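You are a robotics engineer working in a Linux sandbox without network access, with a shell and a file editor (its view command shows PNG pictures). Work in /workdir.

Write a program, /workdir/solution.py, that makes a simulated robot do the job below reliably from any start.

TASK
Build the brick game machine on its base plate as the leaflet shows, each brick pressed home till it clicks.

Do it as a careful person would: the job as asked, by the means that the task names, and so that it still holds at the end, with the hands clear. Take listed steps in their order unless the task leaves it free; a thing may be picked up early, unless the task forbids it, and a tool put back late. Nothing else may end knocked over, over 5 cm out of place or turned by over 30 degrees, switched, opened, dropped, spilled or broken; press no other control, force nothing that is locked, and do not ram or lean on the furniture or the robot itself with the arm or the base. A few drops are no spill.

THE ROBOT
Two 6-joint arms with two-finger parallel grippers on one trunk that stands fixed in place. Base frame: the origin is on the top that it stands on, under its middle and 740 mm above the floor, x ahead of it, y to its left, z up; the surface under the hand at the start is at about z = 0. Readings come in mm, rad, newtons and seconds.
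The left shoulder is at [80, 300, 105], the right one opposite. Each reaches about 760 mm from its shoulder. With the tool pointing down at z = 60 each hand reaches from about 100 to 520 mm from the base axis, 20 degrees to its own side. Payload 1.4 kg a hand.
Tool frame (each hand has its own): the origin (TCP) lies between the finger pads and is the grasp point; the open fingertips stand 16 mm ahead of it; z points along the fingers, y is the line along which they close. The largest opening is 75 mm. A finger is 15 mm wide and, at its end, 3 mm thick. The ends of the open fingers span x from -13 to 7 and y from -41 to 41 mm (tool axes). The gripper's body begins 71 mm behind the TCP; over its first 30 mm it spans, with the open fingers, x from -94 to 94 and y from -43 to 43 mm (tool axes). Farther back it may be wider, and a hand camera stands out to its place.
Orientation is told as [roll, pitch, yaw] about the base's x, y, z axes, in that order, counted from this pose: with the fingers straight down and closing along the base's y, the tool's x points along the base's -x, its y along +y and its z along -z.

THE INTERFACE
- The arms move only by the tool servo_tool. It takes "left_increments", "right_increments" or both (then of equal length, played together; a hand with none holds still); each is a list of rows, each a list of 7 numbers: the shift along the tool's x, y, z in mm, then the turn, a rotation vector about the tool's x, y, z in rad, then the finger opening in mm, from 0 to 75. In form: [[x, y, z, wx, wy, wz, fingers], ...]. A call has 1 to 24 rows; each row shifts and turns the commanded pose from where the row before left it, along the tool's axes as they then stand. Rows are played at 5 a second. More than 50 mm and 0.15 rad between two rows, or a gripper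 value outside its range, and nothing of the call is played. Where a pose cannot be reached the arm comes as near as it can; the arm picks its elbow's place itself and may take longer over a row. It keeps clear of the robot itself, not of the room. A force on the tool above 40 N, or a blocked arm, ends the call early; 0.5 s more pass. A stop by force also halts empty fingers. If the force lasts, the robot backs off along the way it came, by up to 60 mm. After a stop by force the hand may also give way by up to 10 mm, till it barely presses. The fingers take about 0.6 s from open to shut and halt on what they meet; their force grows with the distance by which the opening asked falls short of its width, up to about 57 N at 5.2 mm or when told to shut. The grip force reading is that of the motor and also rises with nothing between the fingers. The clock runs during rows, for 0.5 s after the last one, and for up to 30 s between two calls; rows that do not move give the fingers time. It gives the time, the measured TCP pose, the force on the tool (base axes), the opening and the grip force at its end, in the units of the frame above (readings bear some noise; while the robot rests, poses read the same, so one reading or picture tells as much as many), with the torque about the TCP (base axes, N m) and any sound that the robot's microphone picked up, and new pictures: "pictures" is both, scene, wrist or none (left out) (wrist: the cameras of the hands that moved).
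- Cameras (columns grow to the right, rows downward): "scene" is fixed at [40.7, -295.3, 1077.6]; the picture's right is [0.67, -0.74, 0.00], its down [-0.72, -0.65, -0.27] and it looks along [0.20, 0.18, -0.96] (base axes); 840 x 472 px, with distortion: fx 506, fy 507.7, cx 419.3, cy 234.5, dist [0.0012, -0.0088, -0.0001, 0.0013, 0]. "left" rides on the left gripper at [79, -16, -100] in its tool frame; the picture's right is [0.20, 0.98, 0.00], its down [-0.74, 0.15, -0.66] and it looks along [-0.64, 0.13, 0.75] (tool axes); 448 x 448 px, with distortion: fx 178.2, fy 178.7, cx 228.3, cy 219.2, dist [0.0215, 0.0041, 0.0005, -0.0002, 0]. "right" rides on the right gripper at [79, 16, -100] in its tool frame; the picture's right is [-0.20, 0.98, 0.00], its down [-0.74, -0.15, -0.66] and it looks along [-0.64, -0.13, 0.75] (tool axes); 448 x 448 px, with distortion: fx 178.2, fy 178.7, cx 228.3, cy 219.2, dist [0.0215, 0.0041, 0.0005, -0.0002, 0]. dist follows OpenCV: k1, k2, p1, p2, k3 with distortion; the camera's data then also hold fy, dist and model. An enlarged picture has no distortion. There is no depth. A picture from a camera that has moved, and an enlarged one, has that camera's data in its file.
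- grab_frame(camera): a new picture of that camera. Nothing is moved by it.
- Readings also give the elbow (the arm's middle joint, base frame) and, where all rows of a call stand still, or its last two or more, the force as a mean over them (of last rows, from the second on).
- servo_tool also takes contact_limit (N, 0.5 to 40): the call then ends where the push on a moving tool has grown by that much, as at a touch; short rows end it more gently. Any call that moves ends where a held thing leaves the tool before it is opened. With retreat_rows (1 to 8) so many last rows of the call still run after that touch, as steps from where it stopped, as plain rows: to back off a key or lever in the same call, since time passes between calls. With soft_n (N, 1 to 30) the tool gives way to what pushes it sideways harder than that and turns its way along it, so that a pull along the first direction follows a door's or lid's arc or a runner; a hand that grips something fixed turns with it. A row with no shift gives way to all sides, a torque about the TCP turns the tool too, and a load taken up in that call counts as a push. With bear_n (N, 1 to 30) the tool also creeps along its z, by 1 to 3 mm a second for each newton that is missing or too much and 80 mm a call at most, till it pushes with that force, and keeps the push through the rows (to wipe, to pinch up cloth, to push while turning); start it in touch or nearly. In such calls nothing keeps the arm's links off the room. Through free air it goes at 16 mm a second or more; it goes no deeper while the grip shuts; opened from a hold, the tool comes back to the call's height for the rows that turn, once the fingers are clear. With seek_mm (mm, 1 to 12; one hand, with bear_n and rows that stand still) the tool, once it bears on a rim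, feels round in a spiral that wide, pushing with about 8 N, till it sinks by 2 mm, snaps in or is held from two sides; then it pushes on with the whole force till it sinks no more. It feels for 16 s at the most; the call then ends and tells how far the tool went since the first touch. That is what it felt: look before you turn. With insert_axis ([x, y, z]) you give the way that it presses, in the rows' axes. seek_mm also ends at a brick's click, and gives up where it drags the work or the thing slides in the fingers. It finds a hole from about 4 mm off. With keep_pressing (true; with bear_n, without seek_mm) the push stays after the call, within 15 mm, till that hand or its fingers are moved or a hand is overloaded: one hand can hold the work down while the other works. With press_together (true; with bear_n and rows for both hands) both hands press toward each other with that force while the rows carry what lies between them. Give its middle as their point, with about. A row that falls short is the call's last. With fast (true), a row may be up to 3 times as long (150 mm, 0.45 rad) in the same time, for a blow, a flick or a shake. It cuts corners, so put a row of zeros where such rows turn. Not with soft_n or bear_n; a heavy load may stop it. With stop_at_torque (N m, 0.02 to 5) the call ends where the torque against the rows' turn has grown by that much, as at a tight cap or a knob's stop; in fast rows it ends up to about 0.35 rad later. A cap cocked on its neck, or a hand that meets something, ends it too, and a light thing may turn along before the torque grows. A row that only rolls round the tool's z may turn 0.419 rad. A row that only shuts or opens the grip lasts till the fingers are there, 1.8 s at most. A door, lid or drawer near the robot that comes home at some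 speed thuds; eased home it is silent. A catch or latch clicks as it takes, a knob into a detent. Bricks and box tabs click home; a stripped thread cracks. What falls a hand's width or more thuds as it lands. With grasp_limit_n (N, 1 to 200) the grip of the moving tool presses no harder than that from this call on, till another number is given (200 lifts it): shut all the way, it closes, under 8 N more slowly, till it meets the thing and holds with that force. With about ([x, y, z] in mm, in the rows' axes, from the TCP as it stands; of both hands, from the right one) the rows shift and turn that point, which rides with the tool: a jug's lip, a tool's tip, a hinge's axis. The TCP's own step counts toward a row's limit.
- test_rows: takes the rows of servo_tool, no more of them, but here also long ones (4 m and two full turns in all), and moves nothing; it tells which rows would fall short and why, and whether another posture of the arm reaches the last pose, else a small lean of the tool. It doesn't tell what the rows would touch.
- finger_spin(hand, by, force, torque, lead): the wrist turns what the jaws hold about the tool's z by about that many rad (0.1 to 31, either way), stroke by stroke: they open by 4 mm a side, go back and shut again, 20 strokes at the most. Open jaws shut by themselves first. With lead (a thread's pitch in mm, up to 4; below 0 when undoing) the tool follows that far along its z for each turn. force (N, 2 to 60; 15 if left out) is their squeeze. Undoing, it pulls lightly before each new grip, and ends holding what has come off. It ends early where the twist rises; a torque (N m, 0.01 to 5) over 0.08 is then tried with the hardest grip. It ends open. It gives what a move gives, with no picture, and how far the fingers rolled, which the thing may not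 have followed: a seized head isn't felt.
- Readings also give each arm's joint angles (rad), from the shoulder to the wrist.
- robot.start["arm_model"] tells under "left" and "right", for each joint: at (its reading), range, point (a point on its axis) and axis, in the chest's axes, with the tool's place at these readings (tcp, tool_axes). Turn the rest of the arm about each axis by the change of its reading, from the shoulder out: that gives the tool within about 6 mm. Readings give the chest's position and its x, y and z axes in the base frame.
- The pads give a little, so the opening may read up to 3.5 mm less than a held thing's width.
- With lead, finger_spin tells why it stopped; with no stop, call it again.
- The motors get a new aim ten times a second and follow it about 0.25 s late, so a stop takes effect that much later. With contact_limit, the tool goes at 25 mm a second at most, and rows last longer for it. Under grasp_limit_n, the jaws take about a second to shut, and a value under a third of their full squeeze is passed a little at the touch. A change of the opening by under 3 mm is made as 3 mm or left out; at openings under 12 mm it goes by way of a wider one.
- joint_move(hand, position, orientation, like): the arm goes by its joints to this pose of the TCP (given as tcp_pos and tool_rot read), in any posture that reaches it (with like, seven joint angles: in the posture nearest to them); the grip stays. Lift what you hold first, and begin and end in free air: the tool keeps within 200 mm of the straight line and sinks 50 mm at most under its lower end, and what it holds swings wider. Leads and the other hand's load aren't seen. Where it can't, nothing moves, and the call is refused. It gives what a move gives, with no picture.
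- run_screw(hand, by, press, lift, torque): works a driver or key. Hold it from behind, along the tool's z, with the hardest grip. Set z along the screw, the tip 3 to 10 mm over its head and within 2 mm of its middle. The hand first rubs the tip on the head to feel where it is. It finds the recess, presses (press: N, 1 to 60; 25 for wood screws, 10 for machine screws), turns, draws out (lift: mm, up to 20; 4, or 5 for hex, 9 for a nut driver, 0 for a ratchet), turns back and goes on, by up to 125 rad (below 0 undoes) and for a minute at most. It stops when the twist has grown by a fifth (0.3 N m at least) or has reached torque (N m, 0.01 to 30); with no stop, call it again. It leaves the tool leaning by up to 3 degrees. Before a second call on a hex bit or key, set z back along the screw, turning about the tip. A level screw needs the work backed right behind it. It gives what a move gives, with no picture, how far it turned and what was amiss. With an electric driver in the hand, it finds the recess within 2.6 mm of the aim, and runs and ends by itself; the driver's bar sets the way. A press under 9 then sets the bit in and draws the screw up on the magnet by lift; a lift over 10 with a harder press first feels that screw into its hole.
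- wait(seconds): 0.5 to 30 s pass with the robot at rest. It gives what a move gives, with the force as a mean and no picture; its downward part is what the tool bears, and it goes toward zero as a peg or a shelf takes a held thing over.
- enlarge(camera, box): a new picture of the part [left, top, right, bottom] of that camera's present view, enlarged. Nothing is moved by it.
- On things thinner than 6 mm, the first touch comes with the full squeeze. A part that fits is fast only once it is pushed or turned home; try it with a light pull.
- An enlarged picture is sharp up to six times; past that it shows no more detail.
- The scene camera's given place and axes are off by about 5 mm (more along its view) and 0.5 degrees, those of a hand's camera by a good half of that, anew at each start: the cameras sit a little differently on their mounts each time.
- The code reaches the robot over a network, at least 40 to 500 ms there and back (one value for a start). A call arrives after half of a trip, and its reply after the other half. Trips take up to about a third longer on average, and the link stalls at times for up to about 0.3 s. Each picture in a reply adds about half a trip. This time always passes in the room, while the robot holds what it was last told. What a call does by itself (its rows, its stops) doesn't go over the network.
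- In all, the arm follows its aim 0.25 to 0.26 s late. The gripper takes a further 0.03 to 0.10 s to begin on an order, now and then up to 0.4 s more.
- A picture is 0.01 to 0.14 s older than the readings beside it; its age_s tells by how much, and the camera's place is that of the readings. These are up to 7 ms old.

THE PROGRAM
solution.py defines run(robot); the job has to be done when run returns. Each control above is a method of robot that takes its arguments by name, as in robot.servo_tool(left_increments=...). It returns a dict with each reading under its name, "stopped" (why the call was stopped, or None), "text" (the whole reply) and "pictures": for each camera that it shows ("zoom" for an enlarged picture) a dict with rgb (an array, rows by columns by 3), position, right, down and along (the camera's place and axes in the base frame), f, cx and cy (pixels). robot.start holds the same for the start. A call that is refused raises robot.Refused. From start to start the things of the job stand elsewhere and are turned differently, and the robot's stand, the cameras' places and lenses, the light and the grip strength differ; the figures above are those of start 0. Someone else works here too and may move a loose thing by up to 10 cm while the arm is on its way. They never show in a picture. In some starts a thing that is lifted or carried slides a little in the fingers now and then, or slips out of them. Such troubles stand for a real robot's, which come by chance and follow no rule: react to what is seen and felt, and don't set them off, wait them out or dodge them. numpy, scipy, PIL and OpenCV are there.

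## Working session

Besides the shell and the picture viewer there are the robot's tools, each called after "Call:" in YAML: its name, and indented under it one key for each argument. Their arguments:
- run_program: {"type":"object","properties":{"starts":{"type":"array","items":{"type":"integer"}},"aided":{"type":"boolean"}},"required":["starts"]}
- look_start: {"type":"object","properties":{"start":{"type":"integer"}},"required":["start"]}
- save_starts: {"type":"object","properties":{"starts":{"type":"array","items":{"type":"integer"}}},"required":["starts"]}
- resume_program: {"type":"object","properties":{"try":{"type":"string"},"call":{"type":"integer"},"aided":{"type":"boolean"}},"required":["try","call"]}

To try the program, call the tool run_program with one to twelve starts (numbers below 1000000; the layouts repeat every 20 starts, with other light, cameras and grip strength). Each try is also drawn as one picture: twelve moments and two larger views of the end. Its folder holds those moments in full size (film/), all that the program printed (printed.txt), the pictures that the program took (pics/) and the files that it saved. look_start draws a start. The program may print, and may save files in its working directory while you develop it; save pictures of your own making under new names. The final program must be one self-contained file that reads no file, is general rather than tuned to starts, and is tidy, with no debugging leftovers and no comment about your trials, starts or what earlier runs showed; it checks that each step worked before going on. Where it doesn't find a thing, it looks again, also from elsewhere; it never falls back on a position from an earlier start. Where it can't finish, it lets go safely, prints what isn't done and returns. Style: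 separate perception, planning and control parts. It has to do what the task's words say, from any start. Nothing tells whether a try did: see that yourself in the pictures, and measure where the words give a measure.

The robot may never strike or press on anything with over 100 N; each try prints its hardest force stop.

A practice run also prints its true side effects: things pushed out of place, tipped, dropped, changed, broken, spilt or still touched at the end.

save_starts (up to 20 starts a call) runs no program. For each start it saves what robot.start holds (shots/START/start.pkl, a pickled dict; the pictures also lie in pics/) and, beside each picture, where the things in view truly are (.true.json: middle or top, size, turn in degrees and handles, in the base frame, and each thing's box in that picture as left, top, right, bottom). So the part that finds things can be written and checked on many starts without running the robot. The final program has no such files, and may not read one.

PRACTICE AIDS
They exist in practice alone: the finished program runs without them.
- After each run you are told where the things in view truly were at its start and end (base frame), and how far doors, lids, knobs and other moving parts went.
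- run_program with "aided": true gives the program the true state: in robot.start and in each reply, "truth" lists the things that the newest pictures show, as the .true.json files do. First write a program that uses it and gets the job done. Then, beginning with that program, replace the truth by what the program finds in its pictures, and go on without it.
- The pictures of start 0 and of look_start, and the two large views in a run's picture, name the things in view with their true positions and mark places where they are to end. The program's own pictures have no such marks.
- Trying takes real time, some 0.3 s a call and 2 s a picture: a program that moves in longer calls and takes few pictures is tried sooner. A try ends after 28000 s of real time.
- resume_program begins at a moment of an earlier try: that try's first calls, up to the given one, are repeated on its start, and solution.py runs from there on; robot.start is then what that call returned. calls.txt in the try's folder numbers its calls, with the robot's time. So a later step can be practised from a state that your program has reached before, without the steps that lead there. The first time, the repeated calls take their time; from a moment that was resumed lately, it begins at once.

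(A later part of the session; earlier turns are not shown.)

```bash
cd /workdir && cat src/70_handling.py src/75_seating.py
```

```text
# =============================================================================
# Control: taking a piece and setting it down
# =============================================================================

GOOD_FIT = 0.5


def confirm_piece(station, arm, piece):
    """Measures the piece from above. If it is not as planned for, the surroundings are looked at anew."""
    view = arm.look(piece.extremes, 28)
    found = [thing for thing in pieces_in(view, station.world.board, station.obstacles(), [piece.kind])
             if thing.score > 0.6 and norm(thing.centre - piece.centre) < 40]
    seen = min(found, key=lambda thing: norm(thing.centre - piece.centre), default=None)
    if seen and seen.kind is piece.kind:
        frame = nearest_equal(piece.kind, seen.frame, piece.frame)
        if norm(seen.centre - piece.centre) < 18 and norm(twist_between(piece.frame, frame)[3:]) < 0.2:
            piece.frame = frame
            return
    station.world.pieces.remove(piece)
    if seen:
        station.world.renew([seen])
    else:
        station.look_around(piece.centre, piece.kind)
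    raise Setback(f"the {piece.kind.name} does not lie as it was seen before")


def close_in(arm, piece, grasp):
    """Brings the open fingers around the piece."""
    tool = piece.frame @ grasp.tool
    upward = unit(Z - tool[2, 1] * tool[:3, 1])
    above = shift(upward * (piece.extremes[:, 2].max() - tip_corners(tool)[:, 2].min() + 3)) @ tool
    tips = shift(TIP * Z)
    arm.fingers = grasp.opening
    arm.slide(above)
    arm.align(tips, above @ tips, tolerances(1.5 if grasp.on_studs else 2.5, 4, 0.03, 0.03))
    if not grasp.on_studs:
        arm.slide(shift(2 * Z) @ tool)
    leeway = 1.0 if piece.kind.height == PLATE_HEIGHT else 2.0
    tolerance = tolerances(0.6, 1.5, 0.015, 0.015) if grasp.on_studs else tolerances(1.2, leeway, 0.015, 0.025)
    hover = 3.0 * grasp.on_studs
    for _ in range(4):
        seen = refit(arm.look(piece.extremes).picture(), piece, spread(2, 0.015, piece.shape.centre))
        if seen.score < GOOD_FIT - 0.1:
            raise Setback(f"the {piece.kind.name} was lost from sight")
        piece.frame = seen.frame
        if within_tolerance(arm.misalignment(tips, piece.frame @ grasp.tool @ tips, tolerance, hover)[0], 1.3):
            break
        arm.align(tips, piece.frame @ grasp.tool @ tips, tolerance, hover, 5)
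    if grasp.on_studs:
        arm.swing(TIP * Z, apply(piece.frame @ grasp.tool, TIP * Z)[2] - 1.2)


def check_hold(arm, picture):
    """Measures how the piece sits in the fingers."""
    if arm.opening < arm.held_width - 3:
        raise Setback(f"the {arm.held.kind.name} is not in the fingers")
    piece, axes = Thing(arm.held.shape, arm.tool @ arm.held.frame), arm.held.frame[:3, :3].T
    pads = apply(inverse(arm.held.frame), (TIP - 3) * Z)
    seen = refit(picture, piece, spread([1, 0.5, 0.7], [0.01, 0.03, 0.02], pads, axes))
    if seen.score < max(arm.held.score - 0.08, GOOD_FIT):
        slid = refit(picture, piece, spread([4, 1, 4], [0.04, 0.2, 0.06], pads, axes))
        seen = max(seen, slid, key=lambda thing: thing.score)
    if seen.score < GOOD_FIT - 0.1:
        raise Setback(f"the {piece.kind.name} sits askew in the fingers")
    arm.held = Thing(seen.shape, inverse(arm.tool) @ seen.frame, seen.score)
    return seen


def pick_up(station, move):
    arm, piece, grasp = move.arm, move.piece, move.grasp
    above = arm.posture(shift(STANDOFF * Z) @ piece.frame @ grasp.tool)
    arm.fingers = FULL_OPENING if station.space(arm).clearance(above, FULL_OPENING) > 12 else grasp.opening
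    station.travel(arm, above)
    confirm_piece(station, arm, piece)
    close_in(arm, piece, grasp)
    arm.grip(0)
    if abs(arm.opening + 1 - grasp.width) > 2:
        raise Setback(f"the fingers closed to {arm.opening:.0f} mm on the {piece.kind.name}")
    in_hand = inverse(arm.tool) @ piece.frame
    closing = inverse(grasp.tool)[1, :3]
    squared = turn(np.cross(in_hand[:3, :3] @ closing, Y)) @ in_hand
    arm.held = Thing(piece.shape, shift(-Y * apply(squared, piece.kind.centre)[1]) @ squared, 0.8)
    arm.held_width = grasp.width
    station.world.pieces.remove(piece)
    arm.slide(shift(STANDOFF * Z) @ arm.tool)
    check_hold(arm, arm.look(apply(arm.tool, arm.held.extremes)).picture())


def rise(arm, height):
    """Lifts the tool straight up, as far as the arm reaches."""
    for share in (1, 0.7, 0.45, 0.25):
        tool = shift(share * height * Z) @ arm.tool
        if arm.chain.slack(arm.calibration.solve(tool)) > 0.035:
            return arm.slide(tool)


def set_down(station, arm, spots):
    """Lays the held piece on the first of the spots that the arm can serve, and looks how it came to lie."""
    shape, opening = arm.held.shape, min(arm.opening + 12, FULL_OPENING)
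    tool = station.space(arm).release_pose(arm.held, opening, spots)
    if tool is None:
        raise Setback(f"there is no place to set the {shape.kind.name} down")
    station.travel(arm, arm.posture(shift(30 * Z) @ tool))
    arm.slide(shift(3 * Z) @ tool)
    arm.swing(arm.held.centre, apply(tool, arm.held.centre)[2] - 1.5)
    arm.relax()
    piece, arm.held = Thing(shape, arm.tool @ arm.held.frame), None
    station.world.pieces.append(piece)
    arm.grip(opening)
    rise(arm, STANDOFF)
    arm.grip(FULL_OPENING)
    found = pieces_in(arm.look(piece.extremes, 28), station.world.board, station.obstacles(), [shape.kind])
    found = [thing for thing in found if thing.score > 0.6 and thing.kind is shape.kind and thing.coincides(piece, 30)]
    station.world.pieces.remove(piece)
    station.world.renew(found)
    if not found:
        station.look_around(piece.centre, shape.kind)


# =============================================================================
# Control: pressing a piece home
# =============================================================================

class Seating:
    """Brings the held piece over its studs by sight, sets it on them and presses till it clicks."""

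    HOVER = 3.2
    TRIAL_OFFSETS = [(0, 0)] * 4 + [(0.6, 0), (-0.6, 0), (0, 0.5), (0, -0.5), (0, 0), (1.1, 0), (-1.1, 0), (0, 0)]

    def __init__(self, station, arm, part, target):
        self.station, self.arm, self.part, self.target = station, arm, part, target
        self.model = station.world.model
        self.studs = apply(inverse(target) @ part.frame, engaged_studs(part))
        self.ranging = Ranging(arm.calibration.mount[:3, 3])
        self.miss = None     # the twist from the seat to the piece, as last seen
        self.level = np.inf  # the seat's height while the model stands on the board
        self.clings = False
        reach = part.kind.half[0]
        self.tolerance = tolerances(0.4, 2.2, 0.45 / max(reach, 25), 0.1 if part.kind.form == "round" else 0.3 / reach)

    @property
    def seat(self):
        return self.model.frame @ self.target

    def observe(self, widely=False):
        """Measures piece and model in one picture."""
        arm, kind, reach = self.arm, self.part.kind, 100 if widely else 22
        near_seat = apply(self.target, box([*-kind.half - reach, -reach], [*kind.half + reach, 0]))
        near_seat = apply(self.model.frame, np.clip(near_seat, self.model.shape.extremes.min(0), self.model.shape.extremes.max(0)))
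        picture = arm.look(np.r_[apply(arm.tool, arm.held.extremes), near_seat], 14 if widely else 4).picture()
        piece = check_hold(arm, picture)
        arm.held.frame = self.ranging.steadied(arm.held)
        seen = refit_model(picture, self.model, self.target[:3, 3], widely, [piece])
        if seen.score < GOOD_FIT and not widely:
            return self.observe(True)
        if seen.score < GOOD_FIT:
            raise ModelMoved("the model is not where it was")
        self.model.frame, self.model.score = seen.frame, seen.score
        self.miss = twist_between(self.seat, arm.tool @ arm.held.frame)
        self.clings |= self.seat[2, 3] > self.level + 2.5 and self.miss[2] < STUD_HEIGHT

    def engaged(self):
        return self.clings or self.miss[2] < (STUD_HEIGHT - 1.1 if norm(self.miss[:2]) < 0.9 else 2.0)

    def home(self):
        return self.miss[2] < 1.5

    def approach(self):
        """Comes down a little away from the pieces that stand beside the seat."""
        arm, aside = self.arm, 5.0 * away_from_neighbours(self.part, self.model.shape.parts)

        def waiting(height):
            return self.model.frame @ shift(aside + height * Z) @ self.target

        self.station.travel(arm, arm.posture(waiting(30) @ inverse(arm.held.frame)))
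        self.observe(True)
        if aside.any() or norm(self.miss[:2]) > 10:
            arm.align(arm.held.frame, waiting(30), tolerances(2, 5, 0.03, 0.03))
        arm.slide(waiting(STUD_HEIGHT + self.HOVER + 1) @ inverse(arm.held.frame))

    def land(self, offset):
        """Nudges the piece over its studs and lowers it onto them."""
        arm = self.arm
        for leniency in np.geomspace(1, 2.5, 12):
            self.observe()
            self.level = min(self.level, self.seat[2, 3] + 0.5)
            landing = shift(offset + STUD_HEIGHT * Z) @ self.seat
            error, effect = arm.misalignment(arm.held.frame, landing, self.tolerance, self.HOVER)
            if within_tolerance(error, leniency) or self.engaged():
                break
            arm.nudge(error, effect)
        arm.swing(arm.held.frame[:3, 3], min(self.seat[2, 3], self.level + 1) + min(self.miss[2], STUD_HEIGHT) - 1.2)
        self.observe()

    def clicks(self, force, tilt=ORIGIN, watch=True):
        """Presses over the middle of the studs; tells whether that made the piece click home."""
        arm, heard = self.arm, len(self.arm.sounds)
        arm.press(apply(arm.held.frame, self.studs.mean(0)), force, tilt)
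        if watch or arm.sounds[heard:]:
            self.observe()
        return self.engaged() and "click" in arm.sounds[heard:]

    def push(self, extra):
        """Presses harder step by step while the studs go in, then rocks the piece level."""
        arm, usual, heard = self.arm, 5 + 2.4 * len(self.studs), len(self.arm.sounds)
        for force in [5, *np.arange(usual % 5 + 7, HARDEST_PRESS, 5), HARDEST_PRESS]:
            was_home = self.home()
            if self.clicks(force, watch=force > usual - 6) or "pop" in arm.sounds[heard:]:
                return
            if was_home or force > usual + (12 if self.engaged() else extra) or norm(arm.force) > 33:
                break
        for _ in range(3 * self.engaged()):
            tilt = self.seat[:3, :2] @ self.miss[3:5]
            if self.clicks(min(force, 27), -unit(tilt) * min(norm(tilt) + 0.003, 0.014)) or "pop" in arm.sounds[heard:]:
                return

    def feel_distance(self):
        """A piece that did not go on rests on the studs' tops, which tells how far from the camera it is."""
        lowest = apply(twisted(pose(), self.miss), self.studs)[:, 2].min()
        self.ranging.lower_by(0.85 * np.clip(lowest - STUD_HEIGHT, -1, 1), self.arm.tool[2, :3])

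    def let_go(self):
        arm, space = self.arm, self.station.space(self.arm)
        openings = [min(arm.held_width + play, FULL_OPENING) for play in (16, 12, 9, 6)]
        arm.held = None
        arm.grip(next((opening for opening in openings if space.clearance(arm.q, opening) > 1), openings[-1]))
        arm.swing(TIP * Z, apply(arm.tool, TIP * Z)[2] + 7)
        rise(arm, 23)

    def run(self):
        """Leaves the piece on its studs with the hand above it; tells whether its click was the last sound."""
        arm = self.arm
        self.approach()
        for attempt, offset in enumerate(self.TRIAL_OFFSETS):
            self.land(unit(arm.tool[:3, :2].T * [1, 1, 0]).T @ offset)
            if self.engaged() or norm(self.miss[:2]) < 1.2 + norm(offset):
                heard = len(arm.sounds) - self.home()
                self.push(2 * attempt)
                arm.relax()
                if self.engaged():
                    self.let_go()
                    return arm.sounds[heard:][-1:] == ["click"]
                self.feel_distance()
            foot = arm.held.frame[:3, 3]
            arm.swing(foot, apply(arm.tool, foot)[2] + self.HOVER + 0.5)
        raise Setback(f"the {self.part.kind.name} does not go onto its studs")


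def press_with_fingertips(station, spot):
    """Presses on a spot of the model with the shut fingers, harder step by step until there is a sound."""
    model = station.world.model
    options = [(arm, station.space(arm).fingertip_pose(apply(model.frame, spot.top), heading(model.frame @ spot.part.frame)))
               for arm in station.working_arm_first()]
    arm, tool = next(((arm, tool) for arm, tool in options if tool is not None), (None, None))
    if arm is None:
        return
    tool, tip = inverse(model.frame) @ tool, shift(apply(inverse(tool) @ model.frame, spot.top))
    arm.fingers = 30
    station.travel(arm, arm.posture(model.frame @ shift(20 * Z) @ tool))
    seen = refit_model(arm.look(model.extremes).picture(), model, spot.top, True)
    if seen.score < GOOD_FIT:
        raise ModelMoved("the model is not where it was")
    model.frame = seen.frame
    arm.grip(0)
    arm.slide(model.frame @ shift(6 * Z) @ tool)
    arm.align(tip, model.frame @ tool @ tip, tolerances(1.0, 2.5, 0.06, 0.06), 4.0)
    heard = len(arm.sounds)
    arm.swing(tip[:3, 3], apply(model.frame, spot.top)[2] - 0.8)
    for force in spot.forces:
        if not arm.sounds[heard:] and norm(arm.force) < 34:
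            arm.press(tip[:3, 3], force)
    arm.relax()
    arm.swing(tip[:3, 3], apply(model.frame, spot.top)[2] + 5)
    rise(arm, 18)
```

```bash
cd /workdir && cat src/80_job.py src/37_track.py
```

```text
# =============================================================================
# The job
# =============================================================================

class Job:
    """Works through the leaflet, part by part."""

    TRIES = 16

    def __init__(self, robot):
        self.station = Station(robot)
        self.arms, self.world = self.station.arms, self.station.world
        self.troubles = Setback, robot.Refused
        self.loose = 0  # joints that have yet to click
        self.not_clicked = []

    @property
    def built(self):
        return len(self.world.model.shape.parts) if self.world.model else 1

    def persist(self, step, *arguments):
        """Repeats a step until it tells that it is done, tidying up after each setback."""
        for _ in range(self.TRIES):
            try:
                if step(*arguments):
                    return
            except self.troubles as trouble:
                print(f"Setback: {trouble}")
                self.recover(isinstance(trouble, ModelMoved))
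        raise Setback("too many tries have failed")

    def recover(self, model_moved=False):
        """Gets the hands empty and into free air."""
        for _ in range(3):
            try:
                for arm in self.station.working_arm_first():
                    self.free_hand(arm)
                if model_moved:
                    self.station.find_model()
                return
            except self.troubles as trouble:
                print(f"Setback: {trouble}")

    def free_hand(self, arm):
        if arm.held and arm.opening > 5:
            arm.relax()
            rise(arm, 30)
            set_down(self.station, arm, spots_as_held(self.arms, self.world, arm))
            return
        lost, arm.held = arm.held, None
        if self.station.space(arm).clearance(arm.q, arm.opening) < 12:
            arm.relax()
            arm.grip(min(arm.opening + 5, FULL_OPENING))
            rise(arm, 30)
        if lost:
            self.station.look_around(np.r_[apply(arm.tool, lost.centre)[:2], BOARD_HEIGHT], lost.kind)

    def prepare(self):
        self.station.survey()
        self.world.model.frame = best_heading(self.arms, self.world)
        return True

    def advance(self, part, handicaps):
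        """Moves a piece on its way to this place of the model; tells whether it is there."""
        move = Planner(self.arms, self.world, part, handicaps).next_move()
        if move is None:
            self.station.search_table(part.kind)
            return False
        arm = move.arm
        handicaps[arm, move.grasp.facing] += 1
        pick_up(self.station, move)
        if move.spot is not None:
            set_down(self.station, arm, [move.spot, *spots_as_held(self.arms, self.world, arm)])
            return False
        _, target = Planner(self.arms, self.world, part, handicaps).seat(arm, inverse(arm.held.frame), move.grasp.release, True)
        if target is None:
            raise Setback(f"the {part.kind.name} cannot be seated as it is held")
        clicked = Seating(self.station, arm, part, target).run()
        self.loose = max(self.loose + 1 + self.news(), int(not clicked))
        self.world.model.shape = model_shape(self.built + 1)
        return True

    def news(self):
        """By how many the loose joints have grown, going by the sounds since this was last asked."""
        sounds = self.station.sounds
        growth = sounds.count("pop") - sounds.count("click")
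        sounds.clear()
        return growth

    def press_home(self, spots):
        """Presses on one spot after the other while a click is still owed."""
        while self.loose > 0 and spots:
            press_with_fingertips(self.station, spots.pop(0))
            self.loose += self.news()
        return True

    def build(self):
        self.persist(self.prepare)
        for part in LEAFLET[self.built:]:
            self.persist(self.advance, part, collections.Counter())
            self.persist(self.press_home, list(pressing_spots(self.world.model.shape.parts))[:5])
            if self.loose > 0:
                self.not_clicked.append(part)
            self.loose = 0
            print(f"Step {part.step}: the {part.kind.name} is on")

    def finish(self):
        self.recover()
        for arm in self.arms:
            self.station.park(arm)

    def report(self):
        for part in self.not_clicked:
            print(f"Not done: no click was heard from the {part.kind.name} of step {part.step}")
        for part in LEAFLET[self.built:]:
            print(f"Not done: the {part.kind.name} of step {part.step} is not built in")


def run(robot):
    job = Job(robot)
    for stage in (job.build, job.finish):
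        try:
            stage()
        except job.troubles as trouble:
            print(f"Giving up: {trouble}")
    job.report()


# =============================================================================
# Perception: keeping track of things
# =============================================================================

SURE = 0.7


def pieces_in(view, board, obstacles, kinds=KIT):
    """The loose pieces in a view that have the colour of one of the kinds."""
    finder = Finder(view.picture(), board, obstacles)
    one_of_each_colour = {kind.colour: kind for kind in kinds}.values()
    return [thing for kind in one_of_each_colour for thing in finder.find(lookalikes(kind))]


def equal_poses(kind, frame):
    count = min(kind.symmetry, 16)
    return [frame @ turn(Z * 2 * np.pi * index / count) for index in range(count)]


def nearest_equal(kind, frame, like):
    """The pose that looks the same as the given one and is turned most like the other."""
    angle = heading(inverse(frame) @ like)
    return frame @ turn(Z * (angle - wrap(angle, 2 * np.pi / kind.symmetry) * (kind.form != "round")))


def refit(picture, thing, covariance, in_front=()):
    """The thing as the picture shows it near its last pose; other things may screen it."""
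    to_camera = inverse(picture.frame)
    screens = picture.screens + [solid.moved(to_camera @ other.frame) for other in in_front for solid in other.shape.screens]
    fit = Fitter(picture, thing.shape.outline, screens).fit(to_camera @ thing.frame, covariance)
    frame = picture.frame @ fit.frame
    return Thing(thing.shape, nearest_equal(thing.kind, frame, thing.frame), fit.score)


def refit_model(picture, model, about, widely, in_front=()):
    """The model near its last pose. A wide search also tries it a stud aside, as rows of studs look alike."""
    covariance = spread(1.5, [0.005, 0.005, 0.012], about)
    seen = refit(picture, model, covariance * (12 if widely else 1), in_front)
    while widely:
        others = [refit(picture, Thing(model.shape, seen.frame @ shift(PITCH * way)), covariance / 9, in_front)
                  for way in (X, Y, -X, -Y)]
        best = max(others, key=lambda thing: thing.score)
        if best.score < seen.score + 0.02:
            break
        seen = best
    return seen


class Ranging:
    """A held piece's distance from the camera. One picture shows it poorly, so it is averaged, or felt."""

    def __init__(self, eye):
        self.eye, self.sights, self.felt = eye, [], None

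    @property
    def distance(self):
        return self.felt or np.mean(norm(self.sights))

    def steadied(self, held):
        """The newly seen pose, slid along the line of sight. A piece that has slipped is measured afresh."""
        sight = held.centre - self.eye
        if self.sights and norm(np.cross(unit(sight), self.sights[0])) > 1.5:
            self.sights, self.felt = [], None
        self.sights.append(sight)
        return shift(unit(sight) * self.distance - sight) @ held.frame

    def lower_by(self, height, up):
        self.felt = self.distance - height / (unit(self.sights[-1]) @ up)
```

```bash
cd /workdir && cat src/50_space.py src/55_grasps.py
```

```text
# =============================================================================
# Planning: free space, routes and viewpoints
# =============================================================================

PARKED = np.array([0, -0.25, 1.6, 1.4, np.pi / 2, 0])
HIGHEST_PIECE = 40.0
LEAST_WIDTH = 430.0
LEAST_SLACK = 0.07
HARDEST_PRESS = 34.0
SURVEY_BOXES = [(left, 0, left + 216, 216) for left in (0, 116, 232)]


def pressing_aim(chain, q, point, force):
    """The joint aims that make a point of the tool press straight down."""
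    return q - chain.jacobian(q, point)[2] * force / JOINT_STIFFNESS


def table_cells(side, near, far):
    """Places in front of the robot that lie between near and far to one side."""
    cells = np.array([(x, side * y, 10.0) for x in range(50, 560, 20) for y in np.arange(near, far, 20)]).reshape(-1, 3)
    feet = (cells[:, 0] < 125) & (np.abs(np.abs(cells[:, 1]) - 300) < 115)
    return cells[~feet & (norm(cells) > 85)]


@functools.cache
def hand_balls(opening, side):
    """Balls (x, y, z, radius) in the tool frame that cover fingers, gripper, camera and wrist."""
    levels, backs, thicknesses = np.array(FINGER_SECTIONS)[::-1].T
    balls = []
    for z in (16, 13, 9, 4, -2, -9, -18, -29, -42, -52):
        back, thickness = np.interp(z, levels, backs), np.interp(z, levels, thicknesses)
        balls += [(x, way * (opening / 2 + y), z, (TIP - z) / 20)
                  for x in np.linspace(back, 6.5, 3 if z > 0 else 6) for y in (0, thickness) for way in (-1, 1)]
    balls += [(x, y, z, 12) for x in (-86, -58, -30, -2) for y in (-36, -12, 12, 36) for z in (-70, -95)]
    balls += [(-44, 0, z, radius) for z, radius in ((-125, 36), (-166, 46), (-205, 46))]
    balls += [(85, -16 * side, -107, 19), (55, -12 * side, -120, 12), (25, -8 * side, -130, 14)]
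    return np.array(balls, float)


def link_balls(chain, q):
    """Balls that cover elbow and forearm; the forearm's tube starts beside the elbow's axis."""
    (_, shoulder, elbow, wrist, *_), axes, _ = chain.skeleton(q)
    corner = wrist - rot(-axes[1] * chain.crook) @ (wrist - elbow) * np.cos(chain.crook)
    return np.c_[[(shoulder + 2 * elbow) / 3, elbow, *np.linspace(corner, wrist, 5)], [42, 55, 48, 38, 38, 38, 50]]


def link_block(start, end, across, radius):
    along = unit(end - start)
    return block(pose(np.c_[np.cross(across, along), across, along], start),
                 [-radius, -radius, 0], [radius, radius, norm(end - start)])


def arm_blocks(chain, q):
    """Upper arm, forearm and hand."""
    points, axes, tool = chain.skeleton(q)
    return [link_block(points[1], points[2], axes[1], 40), link_block(points[2], points[3], axes[1], 40),
            block(tool, [-100, -70, -260], [105, 70, 20])]


def stand_blocks(arms):
    """The camera pole and the arms' feet."""
    blocks = [block(pose(), [-52, -52, 0], [52, 52, 45]), block(pose(), [-150, -40, 0], [35, 40, 900])]
    for arm in arms:
        foot = shift(arm.chain.base * (X + Y))
        blocks += [block(foot, [-38, -102, 0], [38, 102, 10]), block(foot, [-38, -38, 0], [38, 38, 60]),
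                   block(foot, [-52, -52, 60], [56, 52, 140])]
    return blocks


def room_blocks(world, arms):
    """Table, board, the robot's feet, and bounds that keep the hands off the leaflet and the walls."""
    far = 2000
    blocks = stand_blocks(arms)
    if world.board is None:
        blocks.append(block(pose(), [-far] * 3, [far, far, HIGHEST_PIECE]))
        back, right, left = 480, -LEAST_WIDTH, LEAST_WIDTH
    else:
        blocks += [block(pose(), [-far] * 3, [far, far, 0]),
                   block(pose(), [*world.board.low, -far], [*world.board.high, BOARD_HEIGHT])]
        back = world.board.high[0] + 30
        right, left = min(world.board.low[1] - 60, -LEAST_WIDTH), max(world.board.high[1] + 60, LEAST_WIDTH)
    leaflet = shift(back * X) @ turn(0.25 * Y)
    return blocks + [block(leaflet, [0, -far, 0], [far] * 3), block(pose(), [-far, left, 0], [far] * 3),
                     block(pose(), [-far] * 3, [far, right, far])]


class Blocks:
    """Boxes, stacked for quick measuring."""

    def __init__(self, blocks):
        frames = np.array([frame for frame, _ in blocks])
        self.axes, self.halves = frames[:, :3, :3], np.array([half for _, half in blocks])[:, None]
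        self.middles = frames[:, None, :3, 3] @ self.axes

    def distances(self, points):
        beyond = np.abs(points @ self.axes - self.middles) - self.halves
        outside = np.maximum(beyond, 0)
        deepest = np.maximum(np.maximum(beyond[..., 0], beyond[..., 1]), beyond[..., 2])
        return (np.sqrt(np.einsum("bni,bni->bn", outside, outside)) + np.minimum(deepest, 0)).min(0)

    def clearance(self, frame, balls):
        return (self.distances(apply(frame, balls[:, :3])) - balls[:, 3]).min()


class Space:
    """The room that one arm has among the given things, which are widened by a margin."""

    def __init__(self, arm, arms, world, things, margin=0.0):
        self.arm = arm
        blocks = room_blocks(world, arms) + [each for thing in things for each in thing.blocks]
        blocks = [(frame, half + margin * (1 - np.abs(frame[2, :3]))) for frame, half in blocks]
        for other in arms:
            if other is not arm:
                blocks += arm_blocks(other.chain, PARKED)
        self.blocks = Blocks(blocks)

    def posture(self, tool, slack=LEAST_SLACK):
        q = self.arm.calibration.solve(tool)
        return q if self.arm.chain.slack(q) >= slack else None

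    def clearance(self, q, opening, load=np.zeros((0, 3))):
        """The least gap around the hand and the points of its load."""
        balls = np.r_[hand_balls(round(opening), self.arm.side), np.c_[load, np.zeros(len(load))]]
        tool = self.arm.calibration.tool(q)
        own = Blocks(arm_blocks(self.arm.chain, q)[:1]).clearance(self.arm.chain.forward(q), balls)
        return min(self.blocks.clearance(tool, balls), self.blocks.clearance(pose(), link_balls(self.arm.chain, q)), own)

    def route(self, start, goal, opening, load=np.zeros((0, 3))):
        """Postures that lead from start to goal, over things or drawn back where need be."""
        def detours(q):
            lifted = [q + lift * np.array([0, -1, 0.3, 0, 0, 0]) for lift in (0.12, 0.3)]
            drawn_back = np.r_[q[0], PARKED[1:5], q[5]]
            return [[], lifted[:1], lifted[1:], [drawn_back], [lifted[0], drawn_back]]

        def travel(path):
            return np.r_[0, np.cumsum(norm(np.diff(path, axis=0) * [350, 350, 300, 220, 170, 100]))]

        def shortfall(path):
            marks = travel(path)
            for gone in np.arange(8, marks[-1], 16):
                q = np.array([np.interp(gone, marks, column) for column in path.T])
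                wanted = min(22, first + 0.15 * gone, last + 0.15 * (marks[-1] - gone)) - 2
                yield wanted - self.clearance(q, opening, load)

        first, last = (self.clearance(q, opening, load) for q in (start, goal))
        paths = [np.array([start, *out, *back[::-1], goal]) for out in detours(start) for back in detours(goal)]
        for path in sorted(paths, key=lambda path: travel(path)[-1]):
            if all(missing <= 0 for missing in shortfall(path)):
                return list(path[1:])
        return list(min(paths, key=lambda path: sum(max(missing, 0) for missing in shortfall(path)))[1:])

    def viewpoints(self, centre, distance, asides=(0, 0.55, -0.55)):
        """Postures that show a point in the free half of the hand's picture, the steepest view first."""
        mount = self.arm.calibration.mount
        bearing = np.arctan2(*(centre - self.arm.chain.base)[1::-1])
        tools = [tool_pose(ORIGIN, bearing, lean, sway) @ turn(Z * roll) for lean in np.arange(-1.0, 0.45, 0.2)
                 for sway in np.arange(-0.6, 0.65, 0.2) for roll in np.arange(-2.4, 2.5, 0.6)]
        for aside in asides:
            sight = mount[:3, :3] @ unit(np.array([aside, -0.52, 1]))
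            for tool in sorted(tools, key=lambda tool: tool[2, :3] @ sight):
                tool[:3, 3] = centre - tool[:3, :3] @ (mount[:3, 3] + distance * sight)
                q = self.posture(tool) if tool[2, :3] @ sight < -0.5 else None
                if q is not None and self.clearance(q, FULL_OPENING) > 20:
                    yield q

    def cover(self, cells, variant=0):
        """Few postures, each with a box of the hand's picture, that together show the cells from above."""
        arm, lens, random = self.arm, Picture(self.arm.lens, pose()), np.random.default_rng(variant)
        room = Solid(box([-58, -58, 0], [58, 58, 140])).moved(shift(arm.chain.base * (X + Y)))
        fingers = [solid.moved(inverse(arm.calibration.mount)) for solid in finger_solids(FULL_OPENING, 2)]
        shots = []
        for q in random.uniform([-1.3, -0.7, 1.0, 1.2, 0.8, -1.9], [1.7, 0.4, 2.1, 1.45, 2.35, 1.9], (1800, 6)):
            if arm.chain.forward(q)[2, 3] < 110 or self.clearance(q, FULL_OPENING) < 20:
                continue
            camera = arm.calibration.tool(q) @ arm.calibration.mount
            seen, eye = apply(inverse(camera), cells), camera[:3, 3]
            good = (norm(seen) < 450) & (eye[2] > 0.72 * norm(seen)) & ~room.blocks(cells, eye, 0)
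            for finger in fingers:
                good &= ~finger.blocks(seen, ORIGIN, 12)
            pixels, margin = lens.project(seen), 36 * lens.f / np.maximum(seen[:, 2:], 1)
            shots += [(q, area, good & ((pixels - margin > area[:2]) & (pixels + margin < area[2:])).all(1))
                      for area in SURVEY_BOXES]
        shown, chosen = np.array([shot[2] for shot in shots]), []
        while shown.sum(1).max() > 1:
            best = shown.sum(1).argmax()
            chosen.append(shots[best][:2])
            shown = shown[:, ~shown[best]]
        return sorted(chosen, key=lambda shot: (shot[0][5] > 0, shot[0][0] * np.sign(shot[0][5])))

    def diverse_viewpoints(self, centre, count, distances):
        """Views of a point from postures that differ as much as they can, the steepest view first."""
        options = []
        for distance in distances:
            if len(options) < 5 * count:
                options += itertools.islice(self.viewpoints(centre, distance, (-0.2, 0.2)), 50 * count)
        options, chosen = np.array(options), options[:1]
        while len(chosen) < min(count, len(options)):
            chosen.append(options[norm((options[:, None] - chosen) * [2, 2, 2, 2, 2, 1]).min(1).argmax()])
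        return chosen

    def release_pose(self, held, opening, spots):
        """The tool's pose that lays the held piece on the first spot it can, tipped as little as need be."""
        for spot, tip in itertools.product(spots, sorted(np.arange(-0.4, 0.41, 0.1), key=abs)):
            tool = spot @ inverse(held.frame) @ shift(held.centre) @ turn(tip * Y) @ shift(-held.centre)
            tool[2, 3] += apply(spot, held.shape.extremes)[:, 2].min() - apply(tool, held.extremes)[:, 2].min()
            q = self.posture(tool, 0.05)
            if q is not None and self.posture(shift(30 * Z) @ tool, 0.05) is not None and self.clearance(q, opening) > -2:
                return tool
        return None

    def fingertip_pose(self, point, along):
        """The tool's pose to press down on a point of a row of studs with the shut fingers, or None."""
        options = []
        for yaw, pitch, roll in itertools.product(np.arange(4) * np.pi / 2, np.arange(-0.8, 0.65, 0.2), (0, -0.4, 0.4)):
            tool = tool_pose(ORIGIN, along + yaw, pitch, roll)
            tip = np.array([np.clip(-30 * pitch, FINGER_SECTIONS[0][1], 6.5), 0, TIP])
            tool[:3, 3] = point - apply(tool, tip)
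            q, above = self.posture(tool), self.posture(shift(20 * Z) @ tool)
            if q is None or above is None or self.arm.chain.slack(pressing_aim(self.arm.chain, q, tip, HARDEST_PRESS)) < 0.03:
                continue
            if self.clearance(self.arm.calibration.solve(shift(4 * Z) @ tool), 0) > 2:
                options.append((norm(self.arm.chain.jacobian(q, tip)[2, 3:]) + 60 * (yaw % np.pi > 1) + 50 * abs(pitch), tool))
        return min(options, key=lambda option: option[0], default=(0, None))[1]


# =============================================================================
# Planning: grasps, and the way of each piece from the table to its place
# =============================================================================

STANDOFF = 42.0
SET_DOWN_COST = 6.0


@dataclass(eq=False)
class Grasp:
    tool: np.ndarray  # in the piece's frame
    width: float
    facing: int       # the side of the piece that the camera is on
    pitch: float      # lean of the tool about the line along which the fingers close
    on_studs: bool = False

    @property
    def opening(self):
        """For the approach. A grasp of the studs begins with the fingertips on the piece's top."""
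        return self.width + 4.4 if self.on_studs else min(FULL_OPENING, self.width + 14)

    @property
    def release(self):
        return self.width + (2.5 if self.on_studs else 6)


def facings(kind):
    """Index, yaw and gripped width for each side that a piece can be taken from."""
    count = 16 if kind.form == "round" else 4
    for index in range(count):
        if index % 2 or kind.form != "slope":
            yield index, 2 * np.pi * index / count, 2 * kind.half[1 - index % 2]


def tip_corners(tool):
    return apply(tool, [(x, 0, TIP) for x in (FINGER_SECTIONS[0][1], 6.5)])


def engaged_studs(part):
    """The studs that the part is pressed onto, in its own frame."""
    studs = apply(inverse(part.frame), np.concatenate([apply(other.frame, other.kind.studs) for other in LEAFLET]))
    return studs[(np.abs(studs) < [*part.kind.half, 1]).all(1)]


@functools.cache
def building_grasps(part):
    """Grasps from above whose pads lie over the middle of the studs that take the part."""
    kind, load = part.kind, engaged_studs(part).mean(0)
    grasps = []
    for (facing, yaw, width), pitch in itertools.product(facings(kind), np.arange(-0.75, 0.5, 0.15)):
        holds = [(width, 5, 8.5, False) if kind.height == BRICK_HEIGHT else (width, 2, 1.5, False)]
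        if len(kind.studs) == 2 and facing % 2 and abs(pitch) < 0.35:
            holds.append((PITCH + 2 * STUD_RADIUS, 1.5, kind.height + 0.6, True))
        for gripped, pad, lowest, on_studs in holds:
            tool = tool_pose(load, yaw, pitch) @ shift([-0.5, 0, pad - TIP])
            tool[2, 3] += lowest - tip_corners(tool)[:, 2].min()
            grasps.append(Grasp(tool, gripped, facing, pitch, on_studs))
    return grasps


@functools.cache
def moving_grasps(kind):
    """Grasps from all around, with the fingertips short of the faces that the piece may lie on."""
    inner = Solid(box([*-kind.half, 0], [*kind.half, kind.height])).planes
    inner[:, 3] += np.where(np.abs(inner[:, 2]) > 0.5, 1.0 if kind.height == PLATE_HEIGHT else 6.0, 4.0)
    grasps = []
    for (facing, yaw, width), pitch in itertools.product(facings(kind), np.radians(np.arange(-180, 180, 10))):
        tool = tool_pose(kind.centre, yaw, pitch) @ shift([-0.5, 0, 4 - TIP])
        ahead = inner[inner[:, :3] @ tool[:3, 2] > 0.3]
        excess = (tip_corners(tool) @ ahead[:, :3].T + ahead[:, 3]) / (ahead[:, :3] @ tool[:3, 2])
        grasps.append(Grasp(tool @ shift(-Z * max(0, excess.max())), width, facing, pitch))
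    return grasps


def away_from_neighbours(part, others):
    """The level way, in the model's axes, that leads from the part away from those beside it."""
    def blocked(way):
        points = apply(part.frame, part.kind.studs * (X + Y) + PLATE_HEIGHT / 4 * Z) + way * PITCH * 0.6
        return any((other.kind.solid.distance(apply(inverse(other.frame), points)) < 0).any() for other in others)

    return sum((-way for way in (X, Y, -X, -Y) if blocked(way)), ORIGIN)


@dataclass(eq=False)
class PressingSpot:
    part: Part
    top: np.ndarray  # in the model's frame
    forces: np.ndarray


def pressing_spots(parts):
    """Where fingertips can press the parts home, the newest first. What juts out takes only a light touch."""
    def filled(point):
        return any(part.kind.solid.distance(apply(inverse(part.frame), point)) < 0.5 for part in parts)

    for part in parts[:0:-1]:
        studs = engaged_studs(part)
        foot = apply(part.frame, studs[0])
        if all(filled(foot - depth * Z) for depth in np.arange(1, foot[2], PLATE_HEIGHT)):
            groups = [studs] + [studs[studs[:, 0] * way > 0] for way in (-1, 1)]
            forces = np.arange(4, min(14 + 3.5 * len(studs), HARDEST_PRESS + 1), 5)
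        else:
            groups, forces = studs[:, None], np.arange(3, 10, 1.5)
        for group in groups:
            top = apply(part.frame, group.mean(0) + (part.kind.height + STUD_HEIGHT) * Z)
            if not filled(top):
                yield PressingSpot(part, top, forces)


def free_places(arms, world, without=None):
    """Level places with room around them: one that both arms reach, and one before each arm."""
    things = [thing for thing in world.things if thing is not without]
    places = np.concatenate([table_cells(side, 0, 380) for side in HANDS.values()])
    places[:, 2] = world.board.height(places)
    places = places[(np.abs(world.board.inside(places)) > 52) & (places[:, 0] < world.board.high[0])]
    room = Blocks([each for thing in things for each in thing.blocks] + stand_blocks(arms)).distances(places)
    merit = np.minimum(room, 85) + 0.4 * np.minimum(norm(places - world.model.frame[:3, 3]), 190) - 1000 * (room < 45)
    strain = [0.3 * np.maximum(np.abs(norm(places - arm.chain.base) - 340) - 60, 0) for arm in arms]
    return places[sorted({(merit - each).argmax() for each in (np.max(strain, 0), *strain)})]


def spots_at(places, rests):
    return [shift(place + rest.height * Z) @ turn(Z * angle) @ rest.frame
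            for rest in rests for place in places for angle in np.arange(12) * np.pi / 6]


def spots_as_held(arms, world, arm):
    """Where the piece in this arm's hand could be laid, the least change of posture first."""
    def change(spot):
        q = arm.calibration.solve(spot @ inverse(arm.held.frame))
        return np.inf if q is None else norm(q - arm.q) + 3 * (1 - spot[2, 2])

    return sorted(spots_at(free_places(arms, world), arm.held.shape.all_rests), key=change)


@dataclass
class Move:
    """Take a piece, then build it in or, if a spot is given, set it down there."""
    cost: float
    piece: Thing
    arm: object
    grasp: Grasp
    spot: np.ndarray = None


class Planner:
    """Plans for one part of the leaflet in the world as it now stands."""

    def __init__(self, arms, world, part, handicaps):
        self.arms, self.world, self.part, self.kind, self.handicaps = arms, world, part, part.kind, handicaps
        self.exact = {arm: Space(arm, arms, world, world.things) for arm in arms}
        self.building_cost = functools.cache(self._building_cost)

    def seat(self, arm, tool_in_piece, release, lenient=False):
        """Cost and pose of the best of the equal ways to seat a piece that is held like this."""
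        slack = LEAST_SLACK - 0.03 * lenient
        space, load = self.exact[arm], engaged_studs(self.part).mean(0)
        best = np.inf, None
        for target in equal_poses(self.kind, self.part.frame):
            tool = self.world.model.frame @ target @ tool_in_piece
            point = apply(inverse(target @ tool_in_piece) @ self.part.frame, load)
            off_load = norm((apply(tool, point) - apply(tool, (TIP - 4) * Z))[:2])
            q = space.posture(tool, slack)
            if off_load > 6.5 or q is None or space.posture(shift(30 * Z) @ tool, slack) is None:
                continue
            aim = pressing_aim(arm.chain, q, point, HARDEST_PRESS)
            gap = space.clearance(q, release)
            if arm.chain.slack(aim) > slack - 0.04 and gap > -0.9 * lenient:
                cost = (norm(arm.chain.jacobian(q, point)[2, 3:]) / 60) ** 2 + 2 / (1 + gap) + off_load / 4
                flat_view = max(0, 0.55 - unit(arm.calibration.mount[:3, 3] - point) @ tool[2, :3])
                best = min(best, (cost + 0.15 / arm.chain.slack(q) + 30 * flat_view, target), key=lambda option: option[0])
        return best

    def _building_cost(self, arm, grasp):
        return self.seat(arm, grasp.tool, grasp.release)[0] + 3 * grasp.on_studs + (grasp.width > 40)

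    def _holds(self, spaces, frame, grasps):
        """The cost of each arm and grasp that can take a piece lying at this pose."""
        costs = {}
        for space, grasp in itertools.product(spaces, grasps):
            tool = frame @ grasp.tool
            if tool[2, 2] > -0.5 or abs(tool[2, 1]) > 0.47 or grasp.on_studs and frame[2, 2] < 0.995:
                continue
            if self.kind.form == "round" and abs(tool[2, 1]) > 0.2:
                continue
            q, above = space.posture(tool), space.posture(shift(STANDOFF * Z) @ tool)
            if q is None or above is None or space.clearance(q, grasp.opening) < -3:
                continue
            gap = space.clearance(space.arm.calibration.solve(shift(3 * Z) @ tool), grasp.opening)
            if gap > 0.5 and space.clearance(above, grasp.opening) > 3:
                costs[space.arm, grasp] = (4 * (1 + tool[2, 2]) + 6 / (1 + gap) + 0.1 / space.arm.chain.slack(q)
                                           + self.handicaps[space.arm, grasp.facing])
        return costs

    def _direct(self, spaces, piece):
        holds = self._holds(spaces, piece.frame, building_grasps(self.part))
        moves = [Move(cost + self.building_cost(*hold), piece, *hold) for hold, cost in holds.items()]
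        return min(moves, key=lambda move: move.cost, default=Move(np.inf, piece, None, None))

    def _by_way_of_table(self, spaces, piece, limit):
        """The first move of the cheapest series that sets the piece down, up to three times, until it can be built in."""
        def link(source, target):
            options = [(cost + other_cost + 20 * wrap(grasp.pitch - other.pitch) ** 2, arm, grasp)
                       for (arm, grasp), cost in source.items() for (other_arm, other), other_cost in target.items()
                       if arm is other_arm and grasp.facing == other.facing and abs(wrap(grasp.pitch - other.pitch)) < 0.36]
            return min(options, key=lambda option: option[0], default=(np.inf, None, None))

        def first_move(holds, goals):
            moves = [Move(cost + to_go + SET_DOWN_COST, piece, arm, grasp, spot)
                     for to_go, spot, there in goals for cost, arm, grasp in [link(holds, there)]]
            return min(moves, key=lambda move: move.cost, default=Move(np.inf, piece, None, None))

        places, grasps = free_places(self.arms, self.world, piece), moving_grasps(self.kind)
        start = self._holds(spaces, piece.frame, grasps)
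        goals = [(self._direct(spaces, Thing(piece.shape, spot)).cost, spot) for spot in spots_at(places, piece.shape.rests[:1])]
        goals = [(cost, spot, self._holds(spaces, spot, grasps)) for cost, spot in goals if cost < limit]
        best = first_move(start, goals)
        if start and best.cost == limit == np.inf:
            stops = [(spot, self._holds(spaces, spot, grasps)) for spot in spots_at(places, piece.shape.all_rests)]
            for _ in range(2):
                if best.cost == np.inf:
                    goals = [(first_move(holds, goals).cost, spot, holds) for spot, holds in stops]
                    best = first_move(start, goals)
        return best

    def next_move(self):
        """The best move with any of the pieces of the part's kind, or None."""
        spaces = {piece: [Space(arm, self.arms, self.world, [t for t in self.world.things if t is not piece], 2.0)
                          for arm in self.arms] for piece in self.world.pieces if piece.kind is self.kind}
        moves = sorted((self._direct(spaces[piece], piece) for piece in spaces), key=lambda move: move.cost)
        for move in moves:
            if move.cost > SET_DOWN_COST + 7:
                detour = self._by_way_of_table(spaces[move.piece], move.piece, move.cost - SET_DOWN_COST)
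                move = min(move, detour, key=lambda option: option.cost)
            if move.cost < np.inf:
                return move
        return None


def best_heading(arms, world):
    """The base plate's pose, of its four equal ones, in which the parts are easiest to seat."""
    def effort(frame):
        total = 0
        for count, part in enumerate(LEAFLET[1:], 1):
            planner = Planner(arms, World(world.board, Thing(model_shape(count), frame)), part, None)
            grasps = [grasp for grasp in building_grasps(part) if grasp.facing < 4 and -0.7 < grasp.pitch < 0.2]
            costs = [min(planner.building_cost(arm, grasp) for grasp in grasps) for arm in arms]
            total += min(*costs, 100) + 0.3 * min(max(costs), 10)
        return total - 8 * frame[0, 1]

    return min(equal_poses(BASE_PLATE, world.model.frame), key=effort)
```

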